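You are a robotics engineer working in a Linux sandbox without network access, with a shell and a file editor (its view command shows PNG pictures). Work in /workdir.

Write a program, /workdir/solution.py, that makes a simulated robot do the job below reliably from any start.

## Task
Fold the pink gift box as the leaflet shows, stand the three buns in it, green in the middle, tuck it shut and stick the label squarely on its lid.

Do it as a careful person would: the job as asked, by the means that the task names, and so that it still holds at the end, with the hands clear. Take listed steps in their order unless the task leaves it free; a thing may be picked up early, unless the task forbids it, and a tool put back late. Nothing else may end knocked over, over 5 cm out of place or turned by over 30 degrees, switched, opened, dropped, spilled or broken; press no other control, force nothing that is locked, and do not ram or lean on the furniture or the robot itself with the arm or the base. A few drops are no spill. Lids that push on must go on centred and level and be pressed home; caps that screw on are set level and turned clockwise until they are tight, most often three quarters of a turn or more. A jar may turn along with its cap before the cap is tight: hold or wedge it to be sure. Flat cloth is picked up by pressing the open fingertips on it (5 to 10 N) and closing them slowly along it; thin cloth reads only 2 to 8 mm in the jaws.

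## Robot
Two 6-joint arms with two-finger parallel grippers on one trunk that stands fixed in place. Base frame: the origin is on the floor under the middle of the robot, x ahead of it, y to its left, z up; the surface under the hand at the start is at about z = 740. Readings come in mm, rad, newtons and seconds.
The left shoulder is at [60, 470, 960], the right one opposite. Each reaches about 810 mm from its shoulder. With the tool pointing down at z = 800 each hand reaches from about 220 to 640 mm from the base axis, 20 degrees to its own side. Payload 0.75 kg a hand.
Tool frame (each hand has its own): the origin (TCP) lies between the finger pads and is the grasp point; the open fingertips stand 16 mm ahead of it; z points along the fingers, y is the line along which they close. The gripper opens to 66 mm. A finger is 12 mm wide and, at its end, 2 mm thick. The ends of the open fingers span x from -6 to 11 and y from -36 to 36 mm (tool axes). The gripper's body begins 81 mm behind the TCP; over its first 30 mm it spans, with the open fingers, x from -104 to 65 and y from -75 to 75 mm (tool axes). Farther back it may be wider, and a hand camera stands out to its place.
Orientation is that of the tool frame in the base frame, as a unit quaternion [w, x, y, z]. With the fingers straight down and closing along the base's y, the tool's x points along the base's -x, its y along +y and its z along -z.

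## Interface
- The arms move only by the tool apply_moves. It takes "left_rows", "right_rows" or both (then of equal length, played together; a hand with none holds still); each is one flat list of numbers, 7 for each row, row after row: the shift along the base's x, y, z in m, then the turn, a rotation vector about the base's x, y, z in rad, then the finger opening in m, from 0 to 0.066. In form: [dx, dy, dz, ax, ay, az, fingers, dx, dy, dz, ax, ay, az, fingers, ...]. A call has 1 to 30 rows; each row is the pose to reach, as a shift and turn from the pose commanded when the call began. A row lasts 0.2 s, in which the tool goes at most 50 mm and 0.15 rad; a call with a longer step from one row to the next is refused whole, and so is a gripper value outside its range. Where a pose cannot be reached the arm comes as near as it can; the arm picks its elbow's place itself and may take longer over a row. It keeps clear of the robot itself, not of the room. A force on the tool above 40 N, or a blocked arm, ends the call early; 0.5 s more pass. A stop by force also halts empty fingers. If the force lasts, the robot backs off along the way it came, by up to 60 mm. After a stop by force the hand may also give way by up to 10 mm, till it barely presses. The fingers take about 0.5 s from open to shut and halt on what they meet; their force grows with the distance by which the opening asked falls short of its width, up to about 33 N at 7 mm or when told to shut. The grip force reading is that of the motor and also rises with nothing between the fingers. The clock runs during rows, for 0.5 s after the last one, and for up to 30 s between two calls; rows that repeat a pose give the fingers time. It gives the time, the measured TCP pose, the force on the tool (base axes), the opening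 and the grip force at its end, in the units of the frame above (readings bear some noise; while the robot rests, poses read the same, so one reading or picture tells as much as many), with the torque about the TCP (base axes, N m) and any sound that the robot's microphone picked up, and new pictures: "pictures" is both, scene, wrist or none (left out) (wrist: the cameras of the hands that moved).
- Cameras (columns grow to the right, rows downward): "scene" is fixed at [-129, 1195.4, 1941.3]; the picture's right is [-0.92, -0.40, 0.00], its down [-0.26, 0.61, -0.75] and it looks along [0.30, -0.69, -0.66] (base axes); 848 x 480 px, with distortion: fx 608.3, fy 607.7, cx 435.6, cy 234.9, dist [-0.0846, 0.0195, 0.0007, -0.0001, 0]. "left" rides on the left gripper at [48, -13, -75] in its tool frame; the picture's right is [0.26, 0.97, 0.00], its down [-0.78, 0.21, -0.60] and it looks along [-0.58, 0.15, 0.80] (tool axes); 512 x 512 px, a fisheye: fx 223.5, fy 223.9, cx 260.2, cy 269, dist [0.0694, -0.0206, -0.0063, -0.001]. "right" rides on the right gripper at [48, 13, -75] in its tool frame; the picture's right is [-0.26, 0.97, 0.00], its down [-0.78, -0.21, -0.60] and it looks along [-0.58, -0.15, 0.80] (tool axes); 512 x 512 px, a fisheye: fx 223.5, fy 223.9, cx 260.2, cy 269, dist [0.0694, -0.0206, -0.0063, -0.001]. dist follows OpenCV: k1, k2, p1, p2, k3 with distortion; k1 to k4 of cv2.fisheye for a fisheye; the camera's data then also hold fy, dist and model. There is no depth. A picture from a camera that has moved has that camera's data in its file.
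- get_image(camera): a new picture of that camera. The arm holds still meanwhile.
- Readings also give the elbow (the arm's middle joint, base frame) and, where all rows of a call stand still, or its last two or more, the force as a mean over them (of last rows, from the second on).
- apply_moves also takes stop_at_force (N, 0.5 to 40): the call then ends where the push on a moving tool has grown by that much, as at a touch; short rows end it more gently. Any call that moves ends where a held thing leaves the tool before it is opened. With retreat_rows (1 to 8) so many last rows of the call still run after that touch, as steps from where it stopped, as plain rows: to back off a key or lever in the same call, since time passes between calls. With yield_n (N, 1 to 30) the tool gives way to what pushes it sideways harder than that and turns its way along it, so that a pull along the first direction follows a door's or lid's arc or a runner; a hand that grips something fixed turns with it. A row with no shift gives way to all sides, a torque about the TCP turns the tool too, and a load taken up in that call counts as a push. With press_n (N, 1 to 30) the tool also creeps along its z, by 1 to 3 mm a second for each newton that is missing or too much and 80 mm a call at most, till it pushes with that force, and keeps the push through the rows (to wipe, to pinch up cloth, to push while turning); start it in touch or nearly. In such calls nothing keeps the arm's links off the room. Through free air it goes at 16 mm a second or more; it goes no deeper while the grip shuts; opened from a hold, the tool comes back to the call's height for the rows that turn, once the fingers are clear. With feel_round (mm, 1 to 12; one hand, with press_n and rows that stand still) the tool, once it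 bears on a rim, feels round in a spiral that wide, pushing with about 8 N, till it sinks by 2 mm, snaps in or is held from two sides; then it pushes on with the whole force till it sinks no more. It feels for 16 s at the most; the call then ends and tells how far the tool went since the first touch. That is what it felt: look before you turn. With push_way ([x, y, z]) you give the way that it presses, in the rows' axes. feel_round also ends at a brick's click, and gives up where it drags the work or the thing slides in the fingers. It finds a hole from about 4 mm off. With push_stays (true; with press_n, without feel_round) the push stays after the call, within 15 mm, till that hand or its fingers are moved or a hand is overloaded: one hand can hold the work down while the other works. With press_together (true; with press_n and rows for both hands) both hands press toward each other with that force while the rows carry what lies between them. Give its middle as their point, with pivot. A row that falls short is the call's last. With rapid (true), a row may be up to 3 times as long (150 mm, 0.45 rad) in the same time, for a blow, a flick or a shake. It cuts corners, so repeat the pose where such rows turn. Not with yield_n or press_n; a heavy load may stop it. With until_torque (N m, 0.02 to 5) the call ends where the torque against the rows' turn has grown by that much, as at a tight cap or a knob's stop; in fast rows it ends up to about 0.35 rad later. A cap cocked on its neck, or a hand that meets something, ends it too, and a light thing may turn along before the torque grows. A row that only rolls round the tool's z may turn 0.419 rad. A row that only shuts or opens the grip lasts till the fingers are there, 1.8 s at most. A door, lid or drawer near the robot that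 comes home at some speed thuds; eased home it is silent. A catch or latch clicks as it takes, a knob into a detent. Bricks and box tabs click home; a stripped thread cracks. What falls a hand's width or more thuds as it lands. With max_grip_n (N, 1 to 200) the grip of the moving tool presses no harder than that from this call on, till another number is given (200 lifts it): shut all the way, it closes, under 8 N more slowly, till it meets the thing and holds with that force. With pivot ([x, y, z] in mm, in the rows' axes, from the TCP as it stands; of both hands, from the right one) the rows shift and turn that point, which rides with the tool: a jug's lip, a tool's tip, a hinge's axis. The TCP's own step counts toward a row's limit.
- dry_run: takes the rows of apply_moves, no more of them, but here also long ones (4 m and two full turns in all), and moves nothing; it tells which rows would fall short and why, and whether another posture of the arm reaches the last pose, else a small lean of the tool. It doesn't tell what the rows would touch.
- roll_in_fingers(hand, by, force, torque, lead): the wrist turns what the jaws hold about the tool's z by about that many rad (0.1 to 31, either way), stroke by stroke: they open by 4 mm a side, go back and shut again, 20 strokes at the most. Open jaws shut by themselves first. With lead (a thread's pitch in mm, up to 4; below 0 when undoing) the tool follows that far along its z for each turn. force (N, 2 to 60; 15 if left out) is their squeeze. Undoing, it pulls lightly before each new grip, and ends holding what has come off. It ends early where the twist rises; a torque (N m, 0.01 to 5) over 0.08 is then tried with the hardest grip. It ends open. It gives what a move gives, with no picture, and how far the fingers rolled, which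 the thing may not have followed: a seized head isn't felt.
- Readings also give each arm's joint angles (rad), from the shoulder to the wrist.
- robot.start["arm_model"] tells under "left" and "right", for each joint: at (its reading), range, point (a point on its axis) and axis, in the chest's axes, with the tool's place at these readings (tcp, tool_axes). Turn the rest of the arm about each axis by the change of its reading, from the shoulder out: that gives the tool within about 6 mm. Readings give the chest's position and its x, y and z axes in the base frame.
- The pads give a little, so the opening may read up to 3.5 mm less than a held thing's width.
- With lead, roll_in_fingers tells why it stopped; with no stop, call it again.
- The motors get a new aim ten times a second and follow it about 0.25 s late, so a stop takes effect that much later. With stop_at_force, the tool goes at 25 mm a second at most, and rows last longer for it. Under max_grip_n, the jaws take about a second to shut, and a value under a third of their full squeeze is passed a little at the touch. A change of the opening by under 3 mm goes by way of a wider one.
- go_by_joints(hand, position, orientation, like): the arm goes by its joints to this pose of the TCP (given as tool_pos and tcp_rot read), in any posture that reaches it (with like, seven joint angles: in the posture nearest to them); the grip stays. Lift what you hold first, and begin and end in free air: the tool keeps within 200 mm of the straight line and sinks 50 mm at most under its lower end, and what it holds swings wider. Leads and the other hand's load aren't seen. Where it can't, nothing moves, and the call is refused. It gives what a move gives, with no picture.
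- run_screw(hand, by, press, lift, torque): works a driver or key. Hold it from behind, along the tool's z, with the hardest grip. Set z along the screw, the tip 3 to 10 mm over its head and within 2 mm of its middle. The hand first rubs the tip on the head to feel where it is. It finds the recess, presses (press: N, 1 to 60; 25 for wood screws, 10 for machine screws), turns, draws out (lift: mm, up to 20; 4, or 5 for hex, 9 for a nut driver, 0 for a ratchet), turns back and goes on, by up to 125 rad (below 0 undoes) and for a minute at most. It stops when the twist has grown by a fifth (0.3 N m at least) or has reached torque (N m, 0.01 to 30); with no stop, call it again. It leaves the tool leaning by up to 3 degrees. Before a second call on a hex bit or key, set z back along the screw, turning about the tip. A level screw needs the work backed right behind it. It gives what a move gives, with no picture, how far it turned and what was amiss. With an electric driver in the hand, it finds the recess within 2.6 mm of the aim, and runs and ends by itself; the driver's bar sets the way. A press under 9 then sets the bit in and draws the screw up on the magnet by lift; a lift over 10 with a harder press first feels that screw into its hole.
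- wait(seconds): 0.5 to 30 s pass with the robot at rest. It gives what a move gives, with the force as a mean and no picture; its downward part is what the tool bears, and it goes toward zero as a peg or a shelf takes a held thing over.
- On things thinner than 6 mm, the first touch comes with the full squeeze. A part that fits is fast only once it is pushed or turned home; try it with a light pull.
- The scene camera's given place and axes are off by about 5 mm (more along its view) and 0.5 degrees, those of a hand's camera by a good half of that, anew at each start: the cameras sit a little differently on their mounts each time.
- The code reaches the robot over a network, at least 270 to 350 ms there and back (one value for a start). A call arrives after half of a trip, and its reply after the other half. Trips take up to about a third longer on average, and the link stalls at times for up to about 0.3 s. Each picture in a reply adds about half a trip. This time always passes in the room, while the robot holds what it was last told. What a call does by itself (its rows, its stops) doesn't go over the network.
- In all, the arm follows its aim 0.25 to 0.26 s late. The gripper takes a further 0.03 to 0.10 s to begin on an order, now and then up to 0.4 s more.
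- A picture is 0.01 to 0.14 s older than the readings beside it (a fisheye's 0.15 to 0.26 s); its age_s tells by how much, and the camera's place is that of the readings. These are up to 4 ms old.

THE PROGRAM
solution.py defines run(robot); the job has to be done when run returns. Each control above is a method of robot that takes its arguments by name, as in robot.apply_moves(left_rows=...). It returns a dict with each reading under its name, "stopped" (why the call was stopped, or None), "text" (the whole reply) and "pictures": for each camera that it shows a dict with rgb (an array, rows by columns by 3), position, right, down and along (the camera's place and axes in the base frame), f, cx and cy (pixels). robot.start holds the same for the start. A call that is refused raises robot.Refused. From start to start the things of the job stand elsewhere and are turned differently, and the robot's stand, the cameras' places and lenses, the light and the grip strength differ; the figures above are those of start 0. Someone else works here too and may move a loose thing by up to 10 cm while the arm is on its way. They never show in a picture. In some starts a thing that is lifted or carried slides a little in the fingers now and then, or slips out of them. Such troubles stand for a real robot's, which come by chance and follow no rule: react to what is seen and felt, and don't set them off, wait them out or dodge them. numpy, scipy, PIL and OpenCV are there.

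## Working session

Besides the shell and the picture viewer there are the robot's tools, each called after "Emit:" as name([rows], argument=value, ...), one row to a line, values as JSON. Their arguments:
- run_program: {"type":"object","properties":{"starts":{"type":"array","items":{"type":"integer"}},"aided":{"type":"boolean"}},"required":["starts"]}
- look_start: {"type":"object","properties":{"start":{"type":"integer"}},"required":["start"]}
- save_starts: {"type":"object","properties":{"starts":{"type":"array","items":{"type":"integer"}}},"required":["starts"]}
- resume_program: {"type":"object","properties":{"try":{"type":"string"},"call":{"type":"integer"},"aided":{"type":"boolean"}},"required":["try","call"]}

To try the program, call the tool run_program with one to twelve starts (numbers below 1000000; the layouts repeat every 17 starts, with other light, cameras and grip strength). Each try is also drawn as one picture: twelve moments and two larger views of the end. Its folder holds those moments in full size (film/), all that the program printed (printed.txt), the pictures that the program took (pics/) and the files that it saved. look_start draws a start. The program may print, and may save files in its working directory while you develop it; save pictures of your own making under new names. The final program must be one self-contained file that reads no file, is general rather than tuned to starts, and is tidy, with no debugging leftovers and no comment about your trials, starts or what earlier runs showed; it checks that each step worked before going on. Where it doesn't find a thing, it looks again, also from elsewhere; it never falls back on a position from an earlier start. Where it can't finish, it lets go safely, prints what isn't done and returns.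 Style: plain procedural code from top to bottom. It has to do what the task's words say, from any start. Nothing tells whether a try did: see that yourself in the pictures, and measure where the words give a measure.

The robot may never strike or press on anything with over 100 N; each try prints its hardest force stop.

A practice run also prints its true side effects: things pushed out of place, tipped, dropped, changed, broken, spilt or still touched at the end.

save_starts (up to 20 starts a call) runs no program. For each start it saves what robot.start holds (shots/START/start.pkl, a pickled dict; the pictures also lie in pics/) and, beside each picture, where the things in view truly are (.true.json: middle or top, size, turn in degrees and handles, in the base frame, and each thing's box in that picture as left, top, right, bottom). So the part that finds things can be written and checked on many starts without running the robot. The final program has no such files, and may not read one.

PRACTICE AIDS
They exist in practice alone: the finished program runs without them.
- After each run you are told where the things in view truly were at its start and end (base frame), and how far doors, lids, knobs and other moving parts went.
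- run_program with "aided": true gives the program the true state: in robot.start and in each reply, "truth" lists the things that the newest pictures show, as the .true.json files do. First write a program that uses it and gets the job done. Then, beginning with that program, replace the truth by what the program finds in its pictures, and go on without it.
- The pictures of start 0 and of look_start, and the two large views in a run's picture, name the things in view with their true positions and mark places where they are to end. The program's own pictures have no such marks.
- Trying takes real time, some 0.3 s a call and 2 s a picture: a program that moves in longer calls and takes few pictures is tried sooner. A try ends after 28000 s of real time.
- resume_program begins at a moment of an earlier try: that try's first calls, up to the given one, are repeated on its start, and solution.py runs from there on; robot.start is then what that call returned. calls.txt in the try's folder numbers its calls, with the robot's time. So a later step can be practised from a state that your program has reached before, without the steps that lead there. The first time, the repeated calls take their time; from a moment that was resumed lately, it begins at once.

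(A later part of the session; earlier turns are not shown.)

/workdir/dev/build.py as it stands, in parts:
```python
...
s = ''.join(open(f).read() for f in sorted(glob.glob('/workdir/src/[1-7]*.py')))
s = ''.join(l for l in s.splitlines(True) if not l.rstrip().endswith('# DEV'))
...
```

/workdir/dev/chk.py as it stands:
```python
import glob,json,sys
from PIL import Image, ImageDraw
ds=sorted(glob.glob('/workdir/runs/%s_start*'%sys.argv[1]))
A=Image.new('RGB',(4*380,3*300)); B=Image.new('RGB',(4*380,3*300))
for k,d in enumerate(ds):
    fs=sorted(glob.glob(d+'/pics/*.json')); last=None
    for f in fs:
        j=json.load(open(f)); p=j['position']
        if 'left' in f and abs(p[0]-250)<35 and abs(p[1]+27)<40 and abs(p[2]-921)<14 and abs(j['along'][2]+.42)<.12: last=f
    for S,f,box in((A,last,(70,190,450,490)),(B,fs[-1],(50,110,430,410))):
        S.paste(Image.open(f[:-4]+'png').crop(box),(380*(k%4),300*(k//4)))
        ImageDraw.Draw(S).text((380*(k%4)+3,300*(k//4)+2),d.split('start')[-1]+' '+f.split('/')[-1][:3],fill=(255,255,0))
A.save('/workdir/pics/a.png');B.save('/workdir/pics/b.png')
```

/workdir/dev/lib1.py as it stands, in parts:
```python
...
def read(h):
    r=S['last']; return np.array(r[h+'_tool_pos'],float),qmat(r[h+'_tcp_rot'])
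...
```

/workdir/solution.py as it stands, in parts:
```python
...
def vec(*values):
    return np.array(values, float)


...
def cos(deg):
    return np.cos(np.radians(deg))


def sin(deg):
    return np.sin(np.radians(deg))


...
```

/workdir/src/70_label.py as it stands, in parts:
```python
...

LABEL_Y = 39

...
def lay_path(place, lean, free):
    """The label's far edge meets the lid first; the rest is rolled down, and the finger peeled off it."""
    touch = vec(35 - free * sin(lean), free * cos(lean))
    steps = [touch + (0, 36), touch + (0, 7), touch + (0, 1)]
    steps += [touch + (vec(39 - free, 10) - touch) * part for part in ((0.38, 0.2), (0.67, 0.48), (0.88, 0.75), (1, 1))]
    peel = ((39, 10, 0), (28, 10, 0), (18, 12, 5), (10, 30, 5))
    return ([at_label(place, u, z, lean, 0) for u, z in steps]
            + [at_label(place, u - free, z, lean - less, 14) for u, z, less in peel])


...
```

View /workdir/pics/a.png

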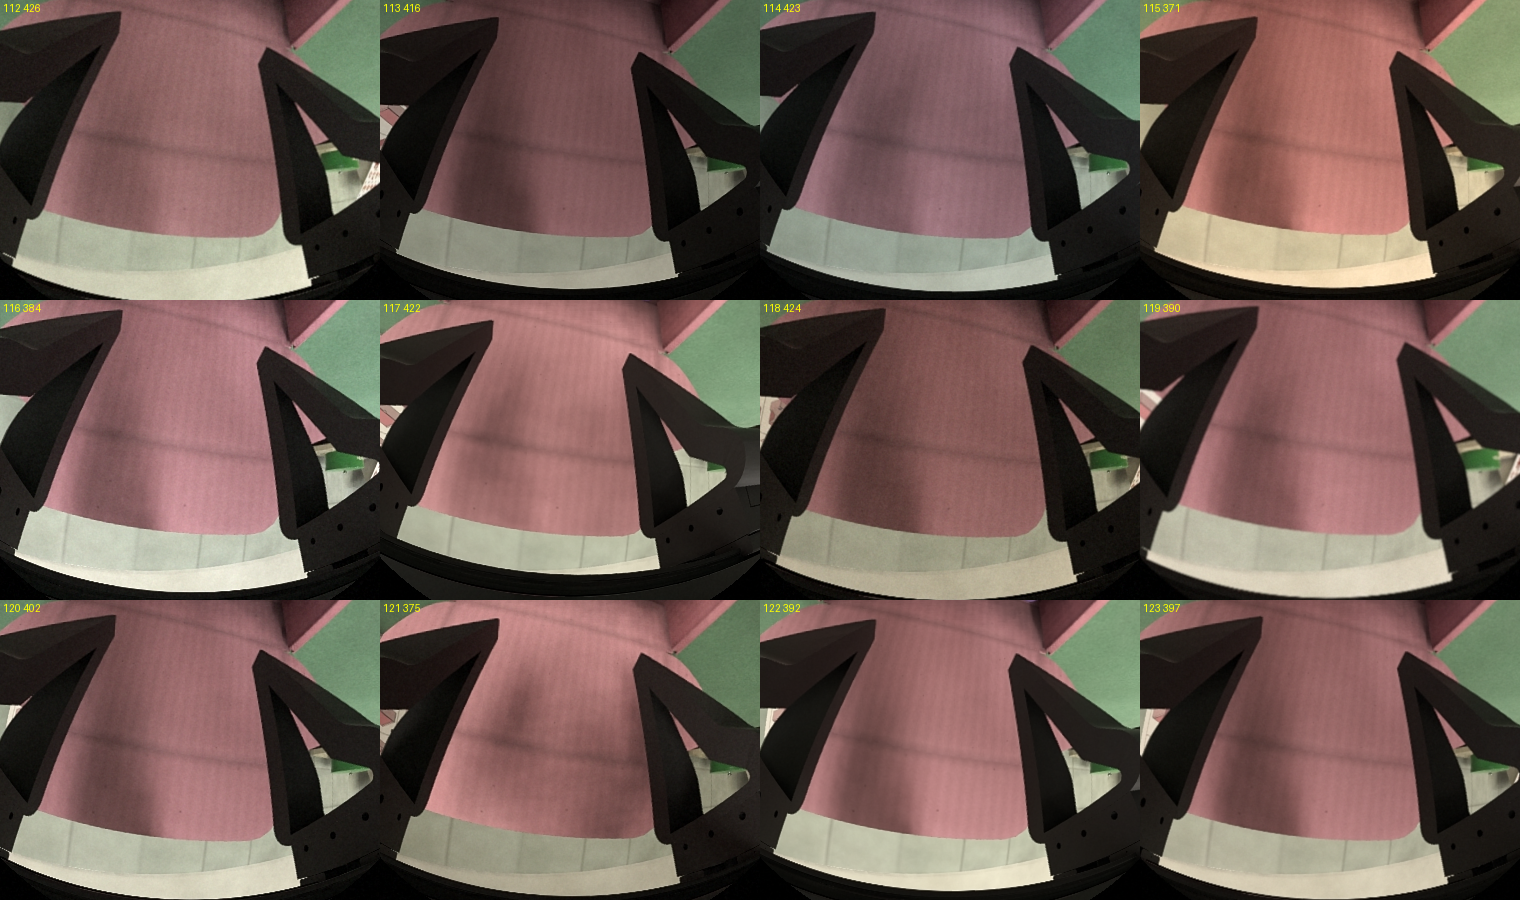

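View /workdir/pics/b.png

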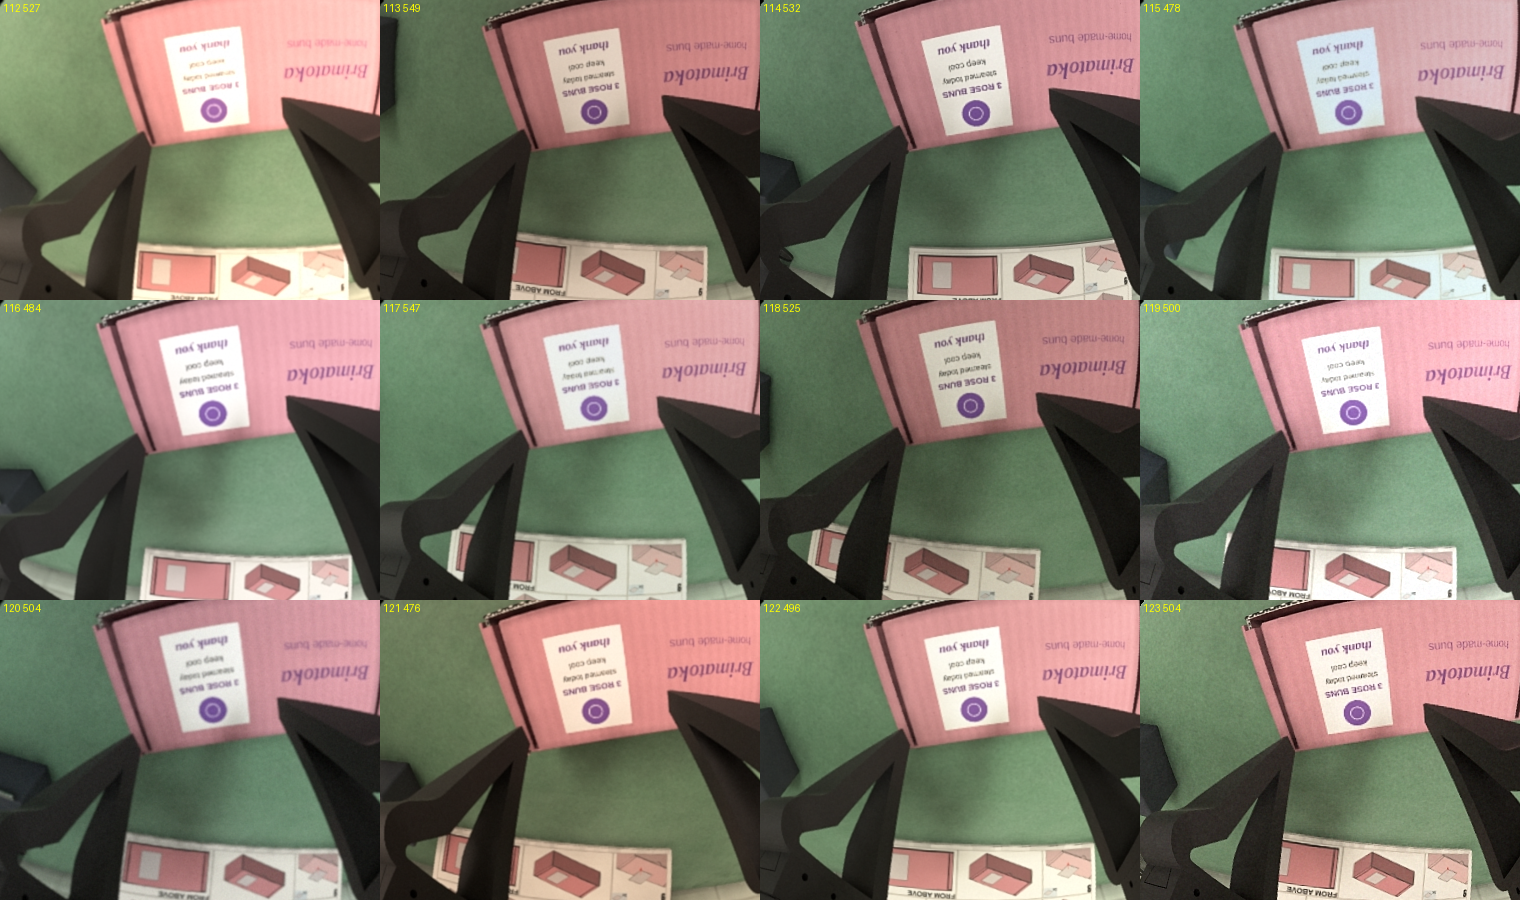

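```bash
cd /workdir && sed -i 's/(A,last,(70,190,450,490))/(A,last,(130,10,410,231))/; s/\.crop(box),/.crop(box).resize((380,300),Image.BICUBIC),/' dev/chk.py && python3 dev/chk.py 096
```

```text
(no output)
```

View /workdir/pics/a.png

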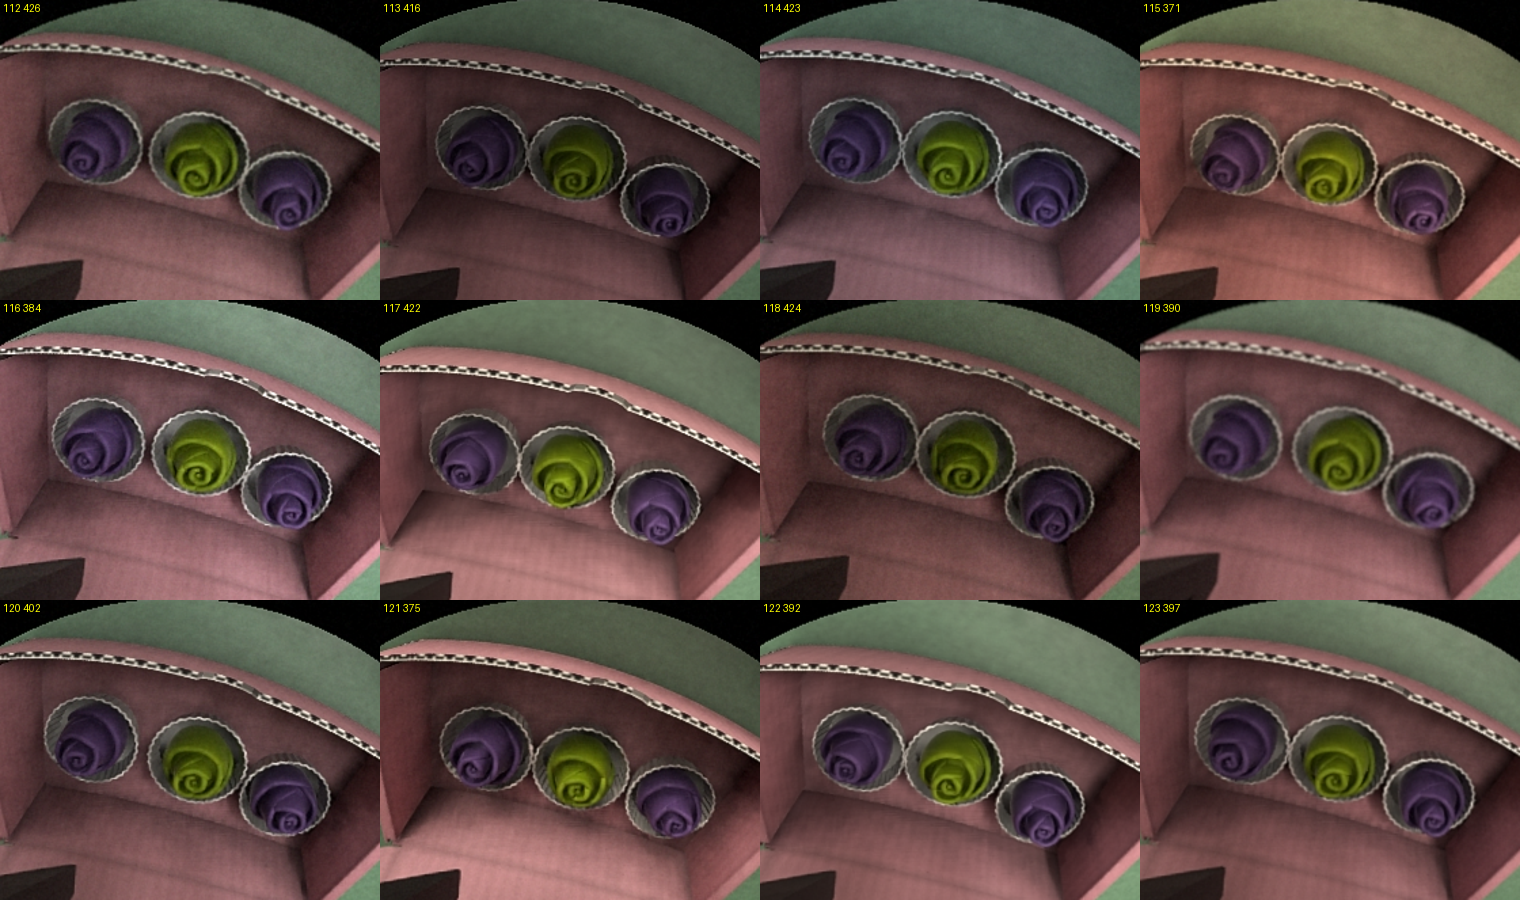

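```bash
cd /workdir && python3 - <<'E'
p='src/70_label.py'; s=open(p).read()
for a,b in (("touch = vec(35 - free * sin(lean), free * cos(lean))","touch = vec(32 - free * sin(lean), free * cos(lean))"),
("vec(39 - free, 10)","vec(36 - free, 10)"),
("((39, 10, 0), (28, 10, 0), (18, 12, 5), (10, 30, 5))","((36, 10, 0), (25, 10, 0), (15, 12, 5), (7, 30, 5))"),
("LABEL_Y = 39","LABEL_Y = 38")):
    assert s.count(a)==1,a; s=s.replace(a,b)
open(p,'w').write(s)
E
python3 dev/build.py /workdir/solution.py && cp solution.py tidy_v3.py && diff tidy_v2.py solution.py; sed -n 1,25p solution.py; grep -n -E '#' solution.py | cut -c1-150 | grep -v -- '-----'
```

```text
2194 lines; undefined set() unused set() long 0
1970c1970
< LABEL_Y = 39
---
> LABEL_Y = 38
2049c2049
<     touch = vec(35 - free * sin(lean), free * cos(lean))
---
>     touch = vec(32 - free * sin(lean), free * cos(lean))
2051,2052c2051,2052
<     steps += [touch + (vec(39 - free, 10) - touch) * part for part in ((0.38, 0.2), (0.67, 0.48), (0.88, 0.75), (1, 1))]
<     peel = ((39, 10, 0), (28, 10, 0), (18, 12, 5), (10, 30, 5))
---
>     steps += [touch + (vec(36 - free, 10) - touch) * part for part in ((0.38, 0.2), (0.67, 0.48), (0.88, 0.75), (1, 1))]
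>     peel = ((36, 10, 0), (25, 10, 0), (15, 12, 5), (7, 30, 5))
"""Fold the gift box, stand the three buns in it, tuck it shut and stick the label on its lid.

The flat blank first serves as a target to measure the errors of both arms. From then on the box is
followed as a set of hinged panels, which is fitted to the pictures of the hand cameras after each fold.
Lengths are in mm, forces in N, and angles in degrees except those of the joints.
"""
import re

import cv2
import numpy as np
from scipy.spatial.distance import cdist
from scipy.spatial.transform import Rotation

HANDS = ("left", "right")
SIDE = {"left": 1, "right": -1}
OTHER = {"left": "right", "right": "left"}
TABLE = 740.0
UP = np.array([0.0, 0.0, 1.0])
DOWN = np.diag([-1.0, 1.0, -1.0])

# The arm: link lengths (mm), joint limits (rad), friction dead bands (rad), give (rad per N mm).
UPPER, KNEE = np.hypot(300, 59.55), np.arctan2(59.55, 300)
FORE, HAND = 300.0, 199.7
TIP = np.array([3.0, 0.0, 16.0])
Q_LOW = np.array([-3.0, -1.78, 0.32, -3.0, -1.8, -3.0])
21:# The arm: link lengths (mm), joint limits (rad), friction dead bands (rad), give (rad per N mm).
30:# What the program knows: the robot, its last reply, both arms, the box.
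242:        # Card that springs off a finger also ends a call; the rest of the rows is then sent again.
245:            # A stop sets the commands of both arms to where they stand, so a holding hand must press anew.
324:        # The arm follows through the stretched wrist only while the joints on both sides of it stand still.
347:        # A bun is carried as low as it can be.
375:        # An arm that halts where its wrist is stretched can go on from there.
510:# Box axes: x toward the lid, y to the left, origin on the table under the middle of the floor.
696:# Both hands use the same figures: y and all azimuths count toward the hand's own side.
771:# A state is the box's place (x, y, heading) followed by the angles of all hinges.
1204:# A crease springs back by about 40 %, so each is bent far beyond square and held there for a while.
1427:    # Dragged inward close to the double crease, the card bends at both of its lines and not only at the nearer one.
1443:    # As the jaws close they slide down the walls and draw the tab into its slot.
1873:    # The soft arms give way to the flap; they push harder until they are as close together as they should be.
1968:# A label's place is its middle and its heading: the way from its free end to its purple disc.
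2027:    # The jaws answer sooner than the arm, so they shut only once the finger is under the label, and slowly.
```

Emit:
run_program(starts=[124,125,126,127,128,129,130,131,132,133,134,135])

```text
start 124: the program ran to its end; ended at 1262 s after 487 calls; force stops 1, the hardest at 40 N; side effects: none; picture: runs/097_start124/film.png
truly, at the start (base frame, mm): pink gift box middle [374.0, 48.0, 741.0], turned -112.0 degrees; purple cased bun middle [246.0, 246.0, 759.0], turned -75.0 degrees; green cased bun middle [367.0, 338.0, 759.0], turned -13.0 degrees; purple cased bun middle [580.0, 270.0, 759.0], turned 32.0 degrees; order label middle [368.0, -387.0, 815.0], turned -87.0 degrees; pink gift box right outer wall middle [325.0, -76.0, 741.0], turned to -0.0 degrees (shut 90.0, open 0.0); pink gift box right wall top middle [314.0, -106.0, 741.0], turned to -0.0 degrees (shut 90.0, open 0.0); pink gift box right front ear middle [256.0, -37.0, 741.0], turned to -0.0 degrees (shut 90.0, open 0.0); pink gift box right back ear middle [403.0, -95.0, 741.0], turned to 0.0 degrees (shut 90.0, open 0.0); pink gift box front wall middle [299.0, 77.0, 741.0], turned to 0.0 degrees (shut 90.0, open 0.0); pink gift box back wall middle [449.0, 18.0, 741.0], turned to -0.0 degrees (shut 90.0, open 0.0); pink gift box right inner wall middle [302.0, -135.0, 741.0], turned to -0.0 degrees (shut 90.0, open 0.0); pink gift box left inner wall middle [446.0, 230.0, 741.0], turned to -0.0 degrees (shut 90.0, open 0.0); pink gift box left wall top middle [435.0, 201.0, 741.0], turned to -0.0 degrees (shut 90.0, open 0.0); pink gift box right lid wing middle [481.0, -116.0, 741.0], turned to 0.0 degrees (shut 90.0, open 0.0); pink gift box left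 outer wall middle [423.0, 171.0, 741.0], turned to -0.0 degrees (shut 90.0, open 0.0)
truly, at the end (base frame, mm): order label middle [343.0, -52.0, 799.0], turned -76.0 degrees; label feeder middle [416.0, -384.0, 777.0], turned -87.0 degrees; pink gift box right wall top middle [357.0, -110.0, 800.0], turned to 88.1 degrees (shut 90.0, open 0.0); pink gift box right front ear middle [327.0, -118.0, 771.0], turned to 89.4 degrees (shut 90.0, open 0.0); pink gift box left wall top middle [306.0, 84.0, 799.0], turned to 92.2 degrees (shut 90.0, open 0.0); pink gift box right outer wall middle [358.0, -113.0, 771.0], turned to 89.5 degrees (shut 90.0, open 0.0); pink gift box right inner wall middle [356.0, -106.0, 772.0], turned to 91.2 degrees (shut 90.0, open 0.0); pink gift box right lid wing middle [356.0, -102.0, 776.0], turned to 89.1 degrees (shut 90.0, open 0.0); pink gift box left outer wall middle [305.0, 87.0, 771.0], turned to 89.5 degrees (shut 90.0, open 0.0); pink gift box left inner wall middle [307.0, 80.0, 771.0], turned to 87.1 degrees (shut 90.0, open 0.0); pink gift box left lid wing middle [309.0, 77.0, 776.0], turned to 88.9 degrees (shut 90.0, open 0.0); pink gift box left front ear middle [276.0, 76.0, 771.0], turned to 89.4 degrees (shut 90.0, open 0.0); pink gift box front wall middle [280.0, -27.0, 770.0], turned to 85.0 degrees (shut 90.0, open 0.0); pink gift box lid middle [332.0, -13.0, 797.0], turned to 91.3 degrees (shut 90.0, open 0.0); pink gift box tuck flap middle [284.0, -25.0, 769.0], turned to 88.1 degrees (shut 90.0, open 0.0); pink gift box back wall middle [381.0, 0.0, 771.0], turned to 91.3 degrees (shut 90.0, open 0.0)
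truly, parts that move: pink gift box right outer wall turns from 90 (shut) to 0 (open) degrees: -0 at the start, -0.3 to 92.9 on the way, 89.5 at the end; pink gift box right wall top turns from 90 (shut) to 0 (open) degrees: -0 at the start, -0 to 98 on the way, 88.1 at the end; pink gift box right front ear turns from 90 (shut) to 0 (open) degrees: -0 at the start, -31.4 to 138 on the way, 89.4 at the end; pink gift box right back ear turns from 90 (shut) to 0 (open) degrees: 0 at the start, -1.6 to 133.9 on the way, 89.4 at the end; pink gift box front wall turns from 90 (shut) to 0 (open) degrees: 0 at the start, 0 to 149.5 on the way, 85 at the end; pink gift box back wall turns from 90 (shut) to 0 (open) degrees: -0 at the start, -0.1 to 143.2 on the way, 91.3 at the end; pink gift box right inner wall turns from 90 (shut) to 0 (open) degrees: -0 at the start, -0.1 to 108.1 on the way, 91.2 at the end; pink gift box left inner wall turns from 90 (shut) to 0 (open) degrees: -0 at the start, -0 to 99.5 on the way, 87.1 at the end
Trouble: the arm stopped: stopped in row 13 (left hand): the force on the tool passed its limit at 40 N (the readings are from after the stop); the commanded pose is now the measured one
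Trouble: the front wall is not between the fingers
Trouble: the left lid wing stands at 84 degrees

start 125: the program ran to its end; ended at 1152 s after 445 calls; force stops 0; side effects: none; picture: runs/097_start125/film.png
truly, at the start (base frame, mm): pink gift box middle [339.0, 16.0, 741.0], turned -80.0 degrees; purple cased bun middle [305.0, 371.0, 759.0], turned -108.0 degrees; green cased bun middle [403.0, 310.0, 759.0], turned -19.0 degrees; purple cased bun middle [523.0, 255.0, 759.0], turned 15.0 degrees; order label middle [431.0, -343.0, 815.0], turned -87.0 degrees; pink gift box right outer wall middle [362.0, -114.0, 741.0], turned to -0.0 degrees (shut 90.0, open 0.0); pink gift box back wall middle [419.0, 30.0, 741.0], turned to -0.0 degrees (shut 90.0, open 0.0); pink gift box front wall middle [260.0, 3.0, 741.0], turned to 0.0 degrees (shut 90.0, open 0.0); pink gift box right back ear middle [438.0, -91.0, 741.0], turned to 0.0 degrees (shut 90.0, open 0.0); pink gift box right front ear middle [282.0, -118.0, 741.0], turned to -0.0 degrees (shut 90.0, open 0.0); pink gift box right wall top middle [367.0, -146.0, 741.0], turned to -0.0 degrees (shut 90.0, open 0.0); pink gift box right inner wall middle [373.0, -177.0, 741.0], turned to -0.0 degrees (shut 90.0, open 0.0); pink gift box lid middle [496.0, 43.0, 741.0], turned to -0.0 degrees (shut 90.0, open 0.0); pink gift box right lid wing middle [516.0, -68.0, 741.0], turned to 0.0 degrees (shut 90.0, open 0.0); pink gift box left outer wall middle [317.0, 147.0, 741.0], turned to -0.0 degrees (shut 90.0, open 0.0); pink gift box left back ear middle [396.0, 150.0, 741.0], turned to 0.0 degrees (shut 90.0, open 0.0)
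truly, at the end (base frame, mm): order label middle [346.0, -48.0, 799.0], turned -76.0 degrees; label feeder middle [479.0, -341.0, 777.0], turned -87.0 degrees; pink gift box right wall top middle [363.0, -107.0, 800.0], turned to 84.1 degrees (shut 90.0, open 0.0); pink gift box right front ear middle [333.0, -115.0, 770.0], turned to 89.4 degrees (shut 90.0, open 0.0); pink gift box left wall top middle [311.0, 86.0, 800.0], turned to 90.3 degrees (shut 90.0, open 0.0); pink gift box right outer wall middle [364.0, -110.0, 771.0], turned to 89.5 degrees (shut 90.0, open 0.0); pink gift box right inner wall middle [362.0, -103.0, 772.0], turned to 95.2 degrees (shut 90.0, open 0.0); pink gift box right lid wing middle [362.0, -99.0, 776.0], turned to 89.0 degrees (shut 90.0, open 0.0); pink gift box left outer wall middle [310.0, 90.0, 771.0], turned to 89.5 degrees (shut 90.0, open 0.0); pink gift box left inner wall middle [312.0, 83.0, 771.0], turned to 89.0 degrees (shut 90.0, open 0.0); pink gift box left lid wing middle [314.0, 79.0, 776.0], turned to 89.5 degrees (shut 90.0, open 0.0); pink gift box front wall middle [285.0, -24.0, 770.0], turned to 86.6 degrees (shut 90.0, open 0.0); pink gift box lid middle [337.0, -10.0, 797.0], turned to 91.5 degrees (shut 90.0, open 0.0); pink gift box tuck flap middle [290.0, -23.0, 769.0], turned to 88.0 degrees (shut 90.0, open 0.0); pink gift box back wall middle [386.0, 3.0, 771.0], turned to 91.2 degrees (shut 90.0, open 0.0)
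truly, parts that move: pink gift box right outer wall turns from 90 (shut) to 0 (open) degrees: -0 at the start, -0.2 to 93.2 on the way, 89.5 at the end; pink gift box back wall turns from 90 (shut) to 0 (open) degrees: -0 at the start, -0 to 143.3 on the way, 91.2 at the end; pink gift box front wall turns from 90 (shut) to 0 (open) degrees: 0 at the start, 0 to 150.5 on the way, 86.6 at the end; pink gift box right back ear turns from 90 (shut) to 0 (open) degrees: 0 at the start, -2 to 135.8 on the way, 89.5 at the end; pink gift box right front ear turns from 90 (shut) to 0 (open) degrees: -0 at the start, -35.7 to 142 on the way, 89.4 at the end; pink gift box right wall top turns from 90 (shut) to 0 (open) degrees: -0 at the start, -0 to 98.2 on the way, 84.1 at the end; pink gift box right inner wall turns from 90 (shut) to 0 (open) degrees: -0 at the start, -0 to 103.4 on the way, 95.2 at the end; pink gift box lid turns from 90 (shut) to 0 (open) degrees: -0 at the start, -4.2 to 91.6 on the way, 91.5 at the end

start 126: the program ran to its end; ended at 1142 s after 435 calls; force stops 0; side effects: none; picture: runs/097_start126/film.png
truly, at the start (base frame, mm): pink gift box middle [336.0, -39.0, 741.0], turned -68.0 degrees; purple cased bun middle [241.0, 274.0, 759.0], turned -85.0 degrees; green cased bun middle [509.0, 221.0, 759.0], turned -39.0 degrees; purple cased bun middle [488.0, 335.0, 759.0], turned 23.0 degrees; order label middle [320.0, -385.0, 815.0], turned -100.0 degrees; pink gift box front wall middle [262.0, -69.0, 741.0], turned to 0.0 degrees (shut 90.0, open 0.0); pink gift box back wall middle [411.0, -8.0, 741.0], turned to -0.0 degrees (shut 90.0, open 0.0); pink gift box right outer wall middle [386.0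, -161.0, 741.0], turned to -0.0 degrees (shut 90.0, open 0.0); pink gift box right front ear middle [309.0, -182.0, 741.0], turned to -0.0 degrees (shut 90.0, open 0.0); pink gift box right back ear middle [456.0, -122.0, 741.0], turned to 0.0 degrees (shut 90.0, open 0.0); pink gift box left lid wing middle [441.0, 126.0, 741.0], turned to 0.0 degrees (shut 90.0, open 0.0); pink gift box right wall top middle [399.0, -191.0, 741.0], turned to -0.0 degrees (shut 90.0, open 0.0); pink gift box left back ear middle [363.0, 105.0, 741.0], turned to 0.0 degrees (shut 90.0, open 0.0); pink gift box right inner wall middle [411.0, -220.0, 741.0], turned to -0.0 degrees (shut 90.0, open 0.0); pink gift box lid middle [484.0, 22.0, 741.0], turned to -0.0 degrees (shut 90.0, open 0.0); pink gift box left outer wall middle [286.0, 84.0, 741.0], turned to -0.0 degrees (shut 90.0, open 0.0)
truly, at the end (base frame, mm): order label middle [360.0, -60.0, 799.0], turned -74.0 degrees; label feeder middle [367.0, -393.0, 777.0], turned -100.0 degrees; pink gift box right wall top middle [378.0, -117.0, 800.0], turned to 88.1 degrees (shut 90.0, open 0.0); pink gift box right front ear middle [348.0, -126.0, 771.0], turned to 89.4 degrees (shut 90.0, open 0.0); pink gift box right outer wall middle [379.0, -120.0, 771.0], turned to 89.5 degrees (shut 90.0, open 0.0); pink gift box right inner wall middle [377.0, -113.0, 772.0], turned to 91.2 degrees (shut 90.0, open 0.0); pink gift box right lid wing middle [376.0, -109.0, 776.0], turned to 89.8 degrees (shut 90.0, open 0.0); pink gift box left wall top middle [319.0, 75.0, 800.0], turned to 87.6 degrees (shut 90.0, open 0.0); pink gift box left outer wall middle [318.0, 78.0, 771.0], turned to 89.5 degrees (shut 90.0, open 0.0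); pink gift box left inner wall middle [320.0, 71.0, 772.0], turned to 91.7 degrees (shut 90.0, open 0.0); pink gift box left lid wing middle [322.0, 68.0, 776.0], turned to 88.9 degrees (shut 90.0, open 0.0); pink gift box left front ear middle [290.0, 66.0, 771.0], turned to 89.4 degrees (shut 90.0, open 0.0); pink gift box front wall middle [297.0, -36.0, 770.0], turned to 86.2 degrees (shut 90.0, open 0.0); pink gift box tuck flap middle [302.0, -35.0, 769.0], turned to 88.1 degrees (shut 90.0, open 0.0); pink gift box lid middle [349.0, -21.0, 797.0], turned to 91.3 degrees (shut 90.0, open 0.0); pink gift box back wall middle [397.0, -6.0, 771.0], turned to 91.3 degrees (shut 90.0, open 0.0)
truly, parts that move: pink gift box front wall turns from 90 (shut) to 0 (open) degrees: 0 at the start, 0 to 149.1 on the way, 86.2 at the end; pink gift box back wall turns from 90 (shut) to 0 (open) degrees: -0 at the start, -0.1 to 144.4 on the way, 91.3 at the end; pink gift box right outer wall turns from 90 (shut) to 0 (open) degrees: -0 at the start, -0.4 to 93.6 on the way, 89.5 at the end; pink gift box right front ear turns from 90 (shut) to 0 (open) degrees: -0 at the start, -30 to 141 on the way, 89.4 at the end; pink gift box right back ear turns from 90 (shut) to 0 (open) degrees: 0 at the start, -7.2 to 132.8 on the way, 89.4 at the end; pink gift box left lid wing turns from 90 (shut) to 0 (open) degrees: 0 at the start, -10.8 to 146.7 on the way, 88.9 at the end; pink gift box right wall top turns from 90 (shut) to 0 (open) degrees: -0 at the start, -0 to 98 on the way, 88.1 at the end; pink gift box left back ear turns from 90 (shut) to 0 (open) degrees: 0 at the start, -18.3 to 141 on the way, 89.4 at the end

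start 127: the program ran to its end; ended at 1280 s after 497 calls; force stops 0; side effects: none; picture: runs/097_start127/film.png
truly, at the start (base frame, mm): pink gift box middle [335.0, -20.0, 741.0], turned -58.0 degrees; purple cased bun middle [325.0, 218.0, 759.0], turned -51.0 degrees; green cased bun middle [398.0, 338.0, 759.0], turned -29.0 degrees; purple cased bun middle [555.0, 278.0, 759.0], turned 3.0 degrees; order label middle [415.0, -384.0, 815.0], turned -81.0 degrees; pink gift box front wall middle [267.0, -62.0, 741.0], turned to 0.0 degrees (shut 90.0, open 0.0); pink gift box right outer wall middle [405.0, -133.0, 741.0], turned to -0.0 degrees (shut 90.0, open 0.0); pink gift box back wall middle [404.0, 22.0, 741.0], turned to -0.0 degrees (shut 90.0, open 0.0); pink gift box right front ear middle [332.0, -166.0, 741.0], turned to -0.0 degrees (shut 90.0, open 0.0); pink gift box right back ear middle [467.0, -83.0, 741.0], turned to 0.0 degrees (shut 90.0, open 0.0); pink gift box right wall top middle [422.0, -160.0, 741.0], turned to -0.0 degrees (shut 90.0, open 0.0); pink gift box right inner wall middle [438.0, -187.0, 741.0], turned to -0.0 degrees (shut 90.0, open 0.0); pink gift box lid middle [471.0, 64.0, 741.0], turned to -0.0 degrees (shut 90.0, open 0.0); pink gift box left outer wall middle [266.0, 93.0, 741.0], turned to -0.0 degrees (shut 90.0, open 0.0); pink gift box left front ear middle [204.0, 43.0, 741.0], turned to -0.0 degrees (shut 90.0, open 0.0); pink gift box left lid wing middle [412.0, 160.0, 741.0], turned to 0.0 degrees (shut 90.0, open 0.0)
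truly, at the end (base frame, mm): order label middle [363.0, -50.0, 799.0], turned -74.0 degrees; label feeder middle [463.0, -377.0, 777.0], turned -81.0 degrees; pink gift box right wall top middle [378.0, -110.0, 800.0], turned to 86.1 degrees (shut 90.0, open 0.0); pink gift box right front ear middle [348.0, -119.0, 771.0], turned to 89.4 degrees (shut 90.0, open 0.0); pink gift box right outer wall middle [379.0, -113.0, 771.0], turned to 89.5 degrees (shut 90.0, open 0.0); pink gift box left wall top middle [320.0, 82.0, 800.0], turned to 90.2 degrees (shut 90.0, open 0.0); pink gift box right inner wall middle [377.0, -106.0, 772.0], turned to 93.1 degrees (shut 90.0, open 0.0); pink gift box right lid wing middle [377.0, -102.0, 776.0], turned to 89.0 degrees (shut 90.0, open 0.0); pink gift box left outer wall middle [319.0, 85.0, 771.0], turned to 89.5 degrees (shut 90.0, open 0.0); pink gift box left inner wall middle [321.0, 78.0, 771.0], turned to 89.1 degrees (shut 90.0, open 0.0); pink gift box left lid wing middle [324.0, 75.0, 776.0], turned to 88.9 degrees (shut 90.0, open 0.0); pink gift box left front ear middle [290.0, 73.0, 771.0], turned to 89.4 degrees (shut 90.0, open 0.0); pink gift box front wall middle [297.0, -30.0, 770.0], turned to 84.4 degrees (shut 90.0, open 0.0); pink gift box tuck flap middle [303.0, -28.0, 769.0], turned to 88.1 degrees (shut 90.0, open 0.0); pink gift box lid middle [350.0, -14.0, 797.0], turned to 91.3 degrees (shut 90.0, open 0.0); pink gift box back wall middle [398.0, 1.0, 771.0], turned to 91.3 degrees (shut 90.0, open 0.0)
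truly, parts that move: pink gift box front wall turns from 90 (shut) to 0 (open) degrees: 0 at the start, 0 to 148.6 on the way, 84.4 at the end; pink gift box right outer wall turns from 90 (shut) to 0 (open) degrees: -0 at the start, -0.2 to 93.3 on the way, 89.5 at the end; pink gift box back wall turns from 90 (shut) to 0 (open) degrees: -0 at the start, -0.1 to 144.5 on the way, 91.3 at the end; pink gift box right front ear turns from 90 (shut) to 0 (open) degrees: -0 at the start, -28 to 143.1 on the way, 89.4 at the end; pink gift box right back ear turns from 90 (shut) to 0 (open) degrees: 0 at the start, -7.2 to 131.1 on the way, 89.4 at the end; pink gift box right wall top turns from 90 (shut) to 0 (open) degrees: -0 at the start, -0 to 87.8 on the way, 86.1 at the end; pink gift box right inner wall turns from 90 (shut) to 0 (open) degrees: -0 at the start, -0 to 109.9 on the way, 93.1 at the end; pink gift box lid turns from 90 (shut) to 0 (open) degrees: -0 at the start, -4.9 to 91.4 on the way, 91.3 at the end
Trouble: a bun is no longer where it was
Trouble: the box has moved

start 128: the program ran to its end; ended at 1085 s after 417 calls; force stops 0; side effects: none; picture: runs/097_start128/film.png
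truly, at the start (base frame, mm): pink gift box middle [351.0, 5.0, 741.0], turned -90.0 degrees; purple cased bun middle [291.0, 362.0, 759.0], turned -103.0 degrees; green cased bun middle [383.0, 335.0, 759.0], turned -61.0 degrees; purple cased bun middle [547.0, 235.0, 759.0], turned 18.0 degrees; order label middle [438.0, -392.0, 815.0], turned -74.0 degrees; pink gift box front wall middle [271.0, 5.0, 741.0], turned to 0.0 degrees (shut 90.0, open 0.0); pink gift box back wall middle [432.0, 5.0, 741.0], turned to -0.0 degrees (shut 90.0, open 0.0); pink gift box right outer wall middle [351.0, -127.0, 741.0], turned to -0.0 degrees (shut 90.0, open 0.0); pink gift box right front ear middle [272.0, -117.0, 741.0], turned to -0.0 degrees (shut 90.0, open 0.0); pink gift box right back ear middle [430.0, -117.0, 741.0], turned to 0.0 degrees (shut 90.0, open 0.0); pink gift box right wall top middle [351.0, -160.0, 741.0], turned to -0.0 degrees (shut 90.0, open 0.0); pink gift box right inner wall middle [351.0, -191.0, 741.0], turned to -0.0 degrees (shut 90.0, open 0.0); pink gift box lid middle [510.0, 5.0, 741.0], turned to -0.0 degrees (shut 90.0, open 0.0); pink gift box left outer wall middle [351.0, 138.0, 741.0], turned to -0.0 degrees (shut 90.0, open 0.0); pink gift box left front ear middle [272.0, 128.0, 741.0], turned to -0.0 degrees (shut 90.0, open 0.0); pink gift box right lid wing middle [511.0, -108.0, 741.0], turned to 0.0 degrees (shut 90.0, open 0.0)
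truly, at the end (base frame, mm): order label middle [362.0, -52.0, 799.0], turned -74.0 degrees; label feeder middle [484.0, -379.0, 777.0], turned -74.0 degrees; pink gift box right wall top middle [378.0, -111.0, 800.0], turned to 86.7 degrees (shut 90.0, open 0.0); pink gift box right front ear middle [348.0, -120.0, 770.0], turned to 89.4 degrees (shut 90.0, open 0.0); pink gift box left wall top middle [323.0, 82.0, 800.0], turned to 86.9 degrees (shut 90.0, open 0.0); pink gift box right outer wall middle [379.0, -114.0, 771.0], turned to 89.5 degrees (shut 90.0, open 0.0); pink gift box right inner wall middle [377.0, -107.0, 772.0], turned to 92.5 degrees (shut 90.0, open 0.0); pink gift box right lid wing middle [377.0, -103.0, 776.0], turned to 89.8 degrees (shut 90.0, open 0.0); pink gift box left outer wall middle [322.0, 85.0, 771.0], turned to 89.5 degrees (shut 90.0, open 0.0); pink gift box left inner wall middle [324.0, 78.0, 772.0], turned to 92.4 degrees (shut 90.0, open 0.0); pink gift box left lid wing middle [326.0, 74.0, 776.0], turned to 89.0 degrees (shut 90.0, open 0.0); pink gift box front wall middle [299.0, -30.0, 770.0], turned to 86.7 degrees (shut 90.0, open 0.0); pink gift box tuck flap middle [303.0, -28.0, 769.0], turned to 88.1 degrees (shut 90.0, open 0.0); pink gift box lid middle [351.0, -15.0, 797.0], turned to 91.3 degrees (shut 90.0, open 0.0); pink gift box back wall middle [399.0, -1.0, 771.0], turned to 91.3 degrees (shut 90.0, open 0.0)
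truly, parts that move: pink gift box front wall turns from 90 (shut) to 0 (open) degrees: 0 at the start, 0 to 149.6 on the way, 86.7 at the end; pink gift box back wall turns from 90 (shut) to 0 (open) degrees: -0 at the start, -0.1 to 143.3 on the way, 91.3 at the end; pink gift box right outer wall turns from 90 (shut) to 0 (open) degrees: -0 at the start, -0.2 to 93.8 on the way, 89.5 at the end; pink gift box right front ear turns from 90 (shut) to 0 (open) degrees: -0 at the start, -32.2 to 141.7 on the way, 89.4 at the end; pink gift box right back ear turns from 90 (shut) to 0 (open) degrees: 0 at the start, -15.2 to 134.5 on the way, 89.5 at the end; pink gift box right wall top turns from 90 (shut) to 0 (open) degrees: -0 at the start, -0 to 92.8 on the way, 86.7 at the end; pink gift box right inner wall turns from 90 (shut) to 0 (open) degrees: -0 at the start, -0 to 105.8 on the way, 92.5 at the end; pink gift box lid turns from 90 (shut) to 0 (open) degrees: -0 at the start, -3.9 to 91.4 on the way, 91.3 at the end

start 129: the program ran to its end; ended at 1155 s after 451 calls; force stops 0; side effects: none; picture: runs/097_start129/film.png
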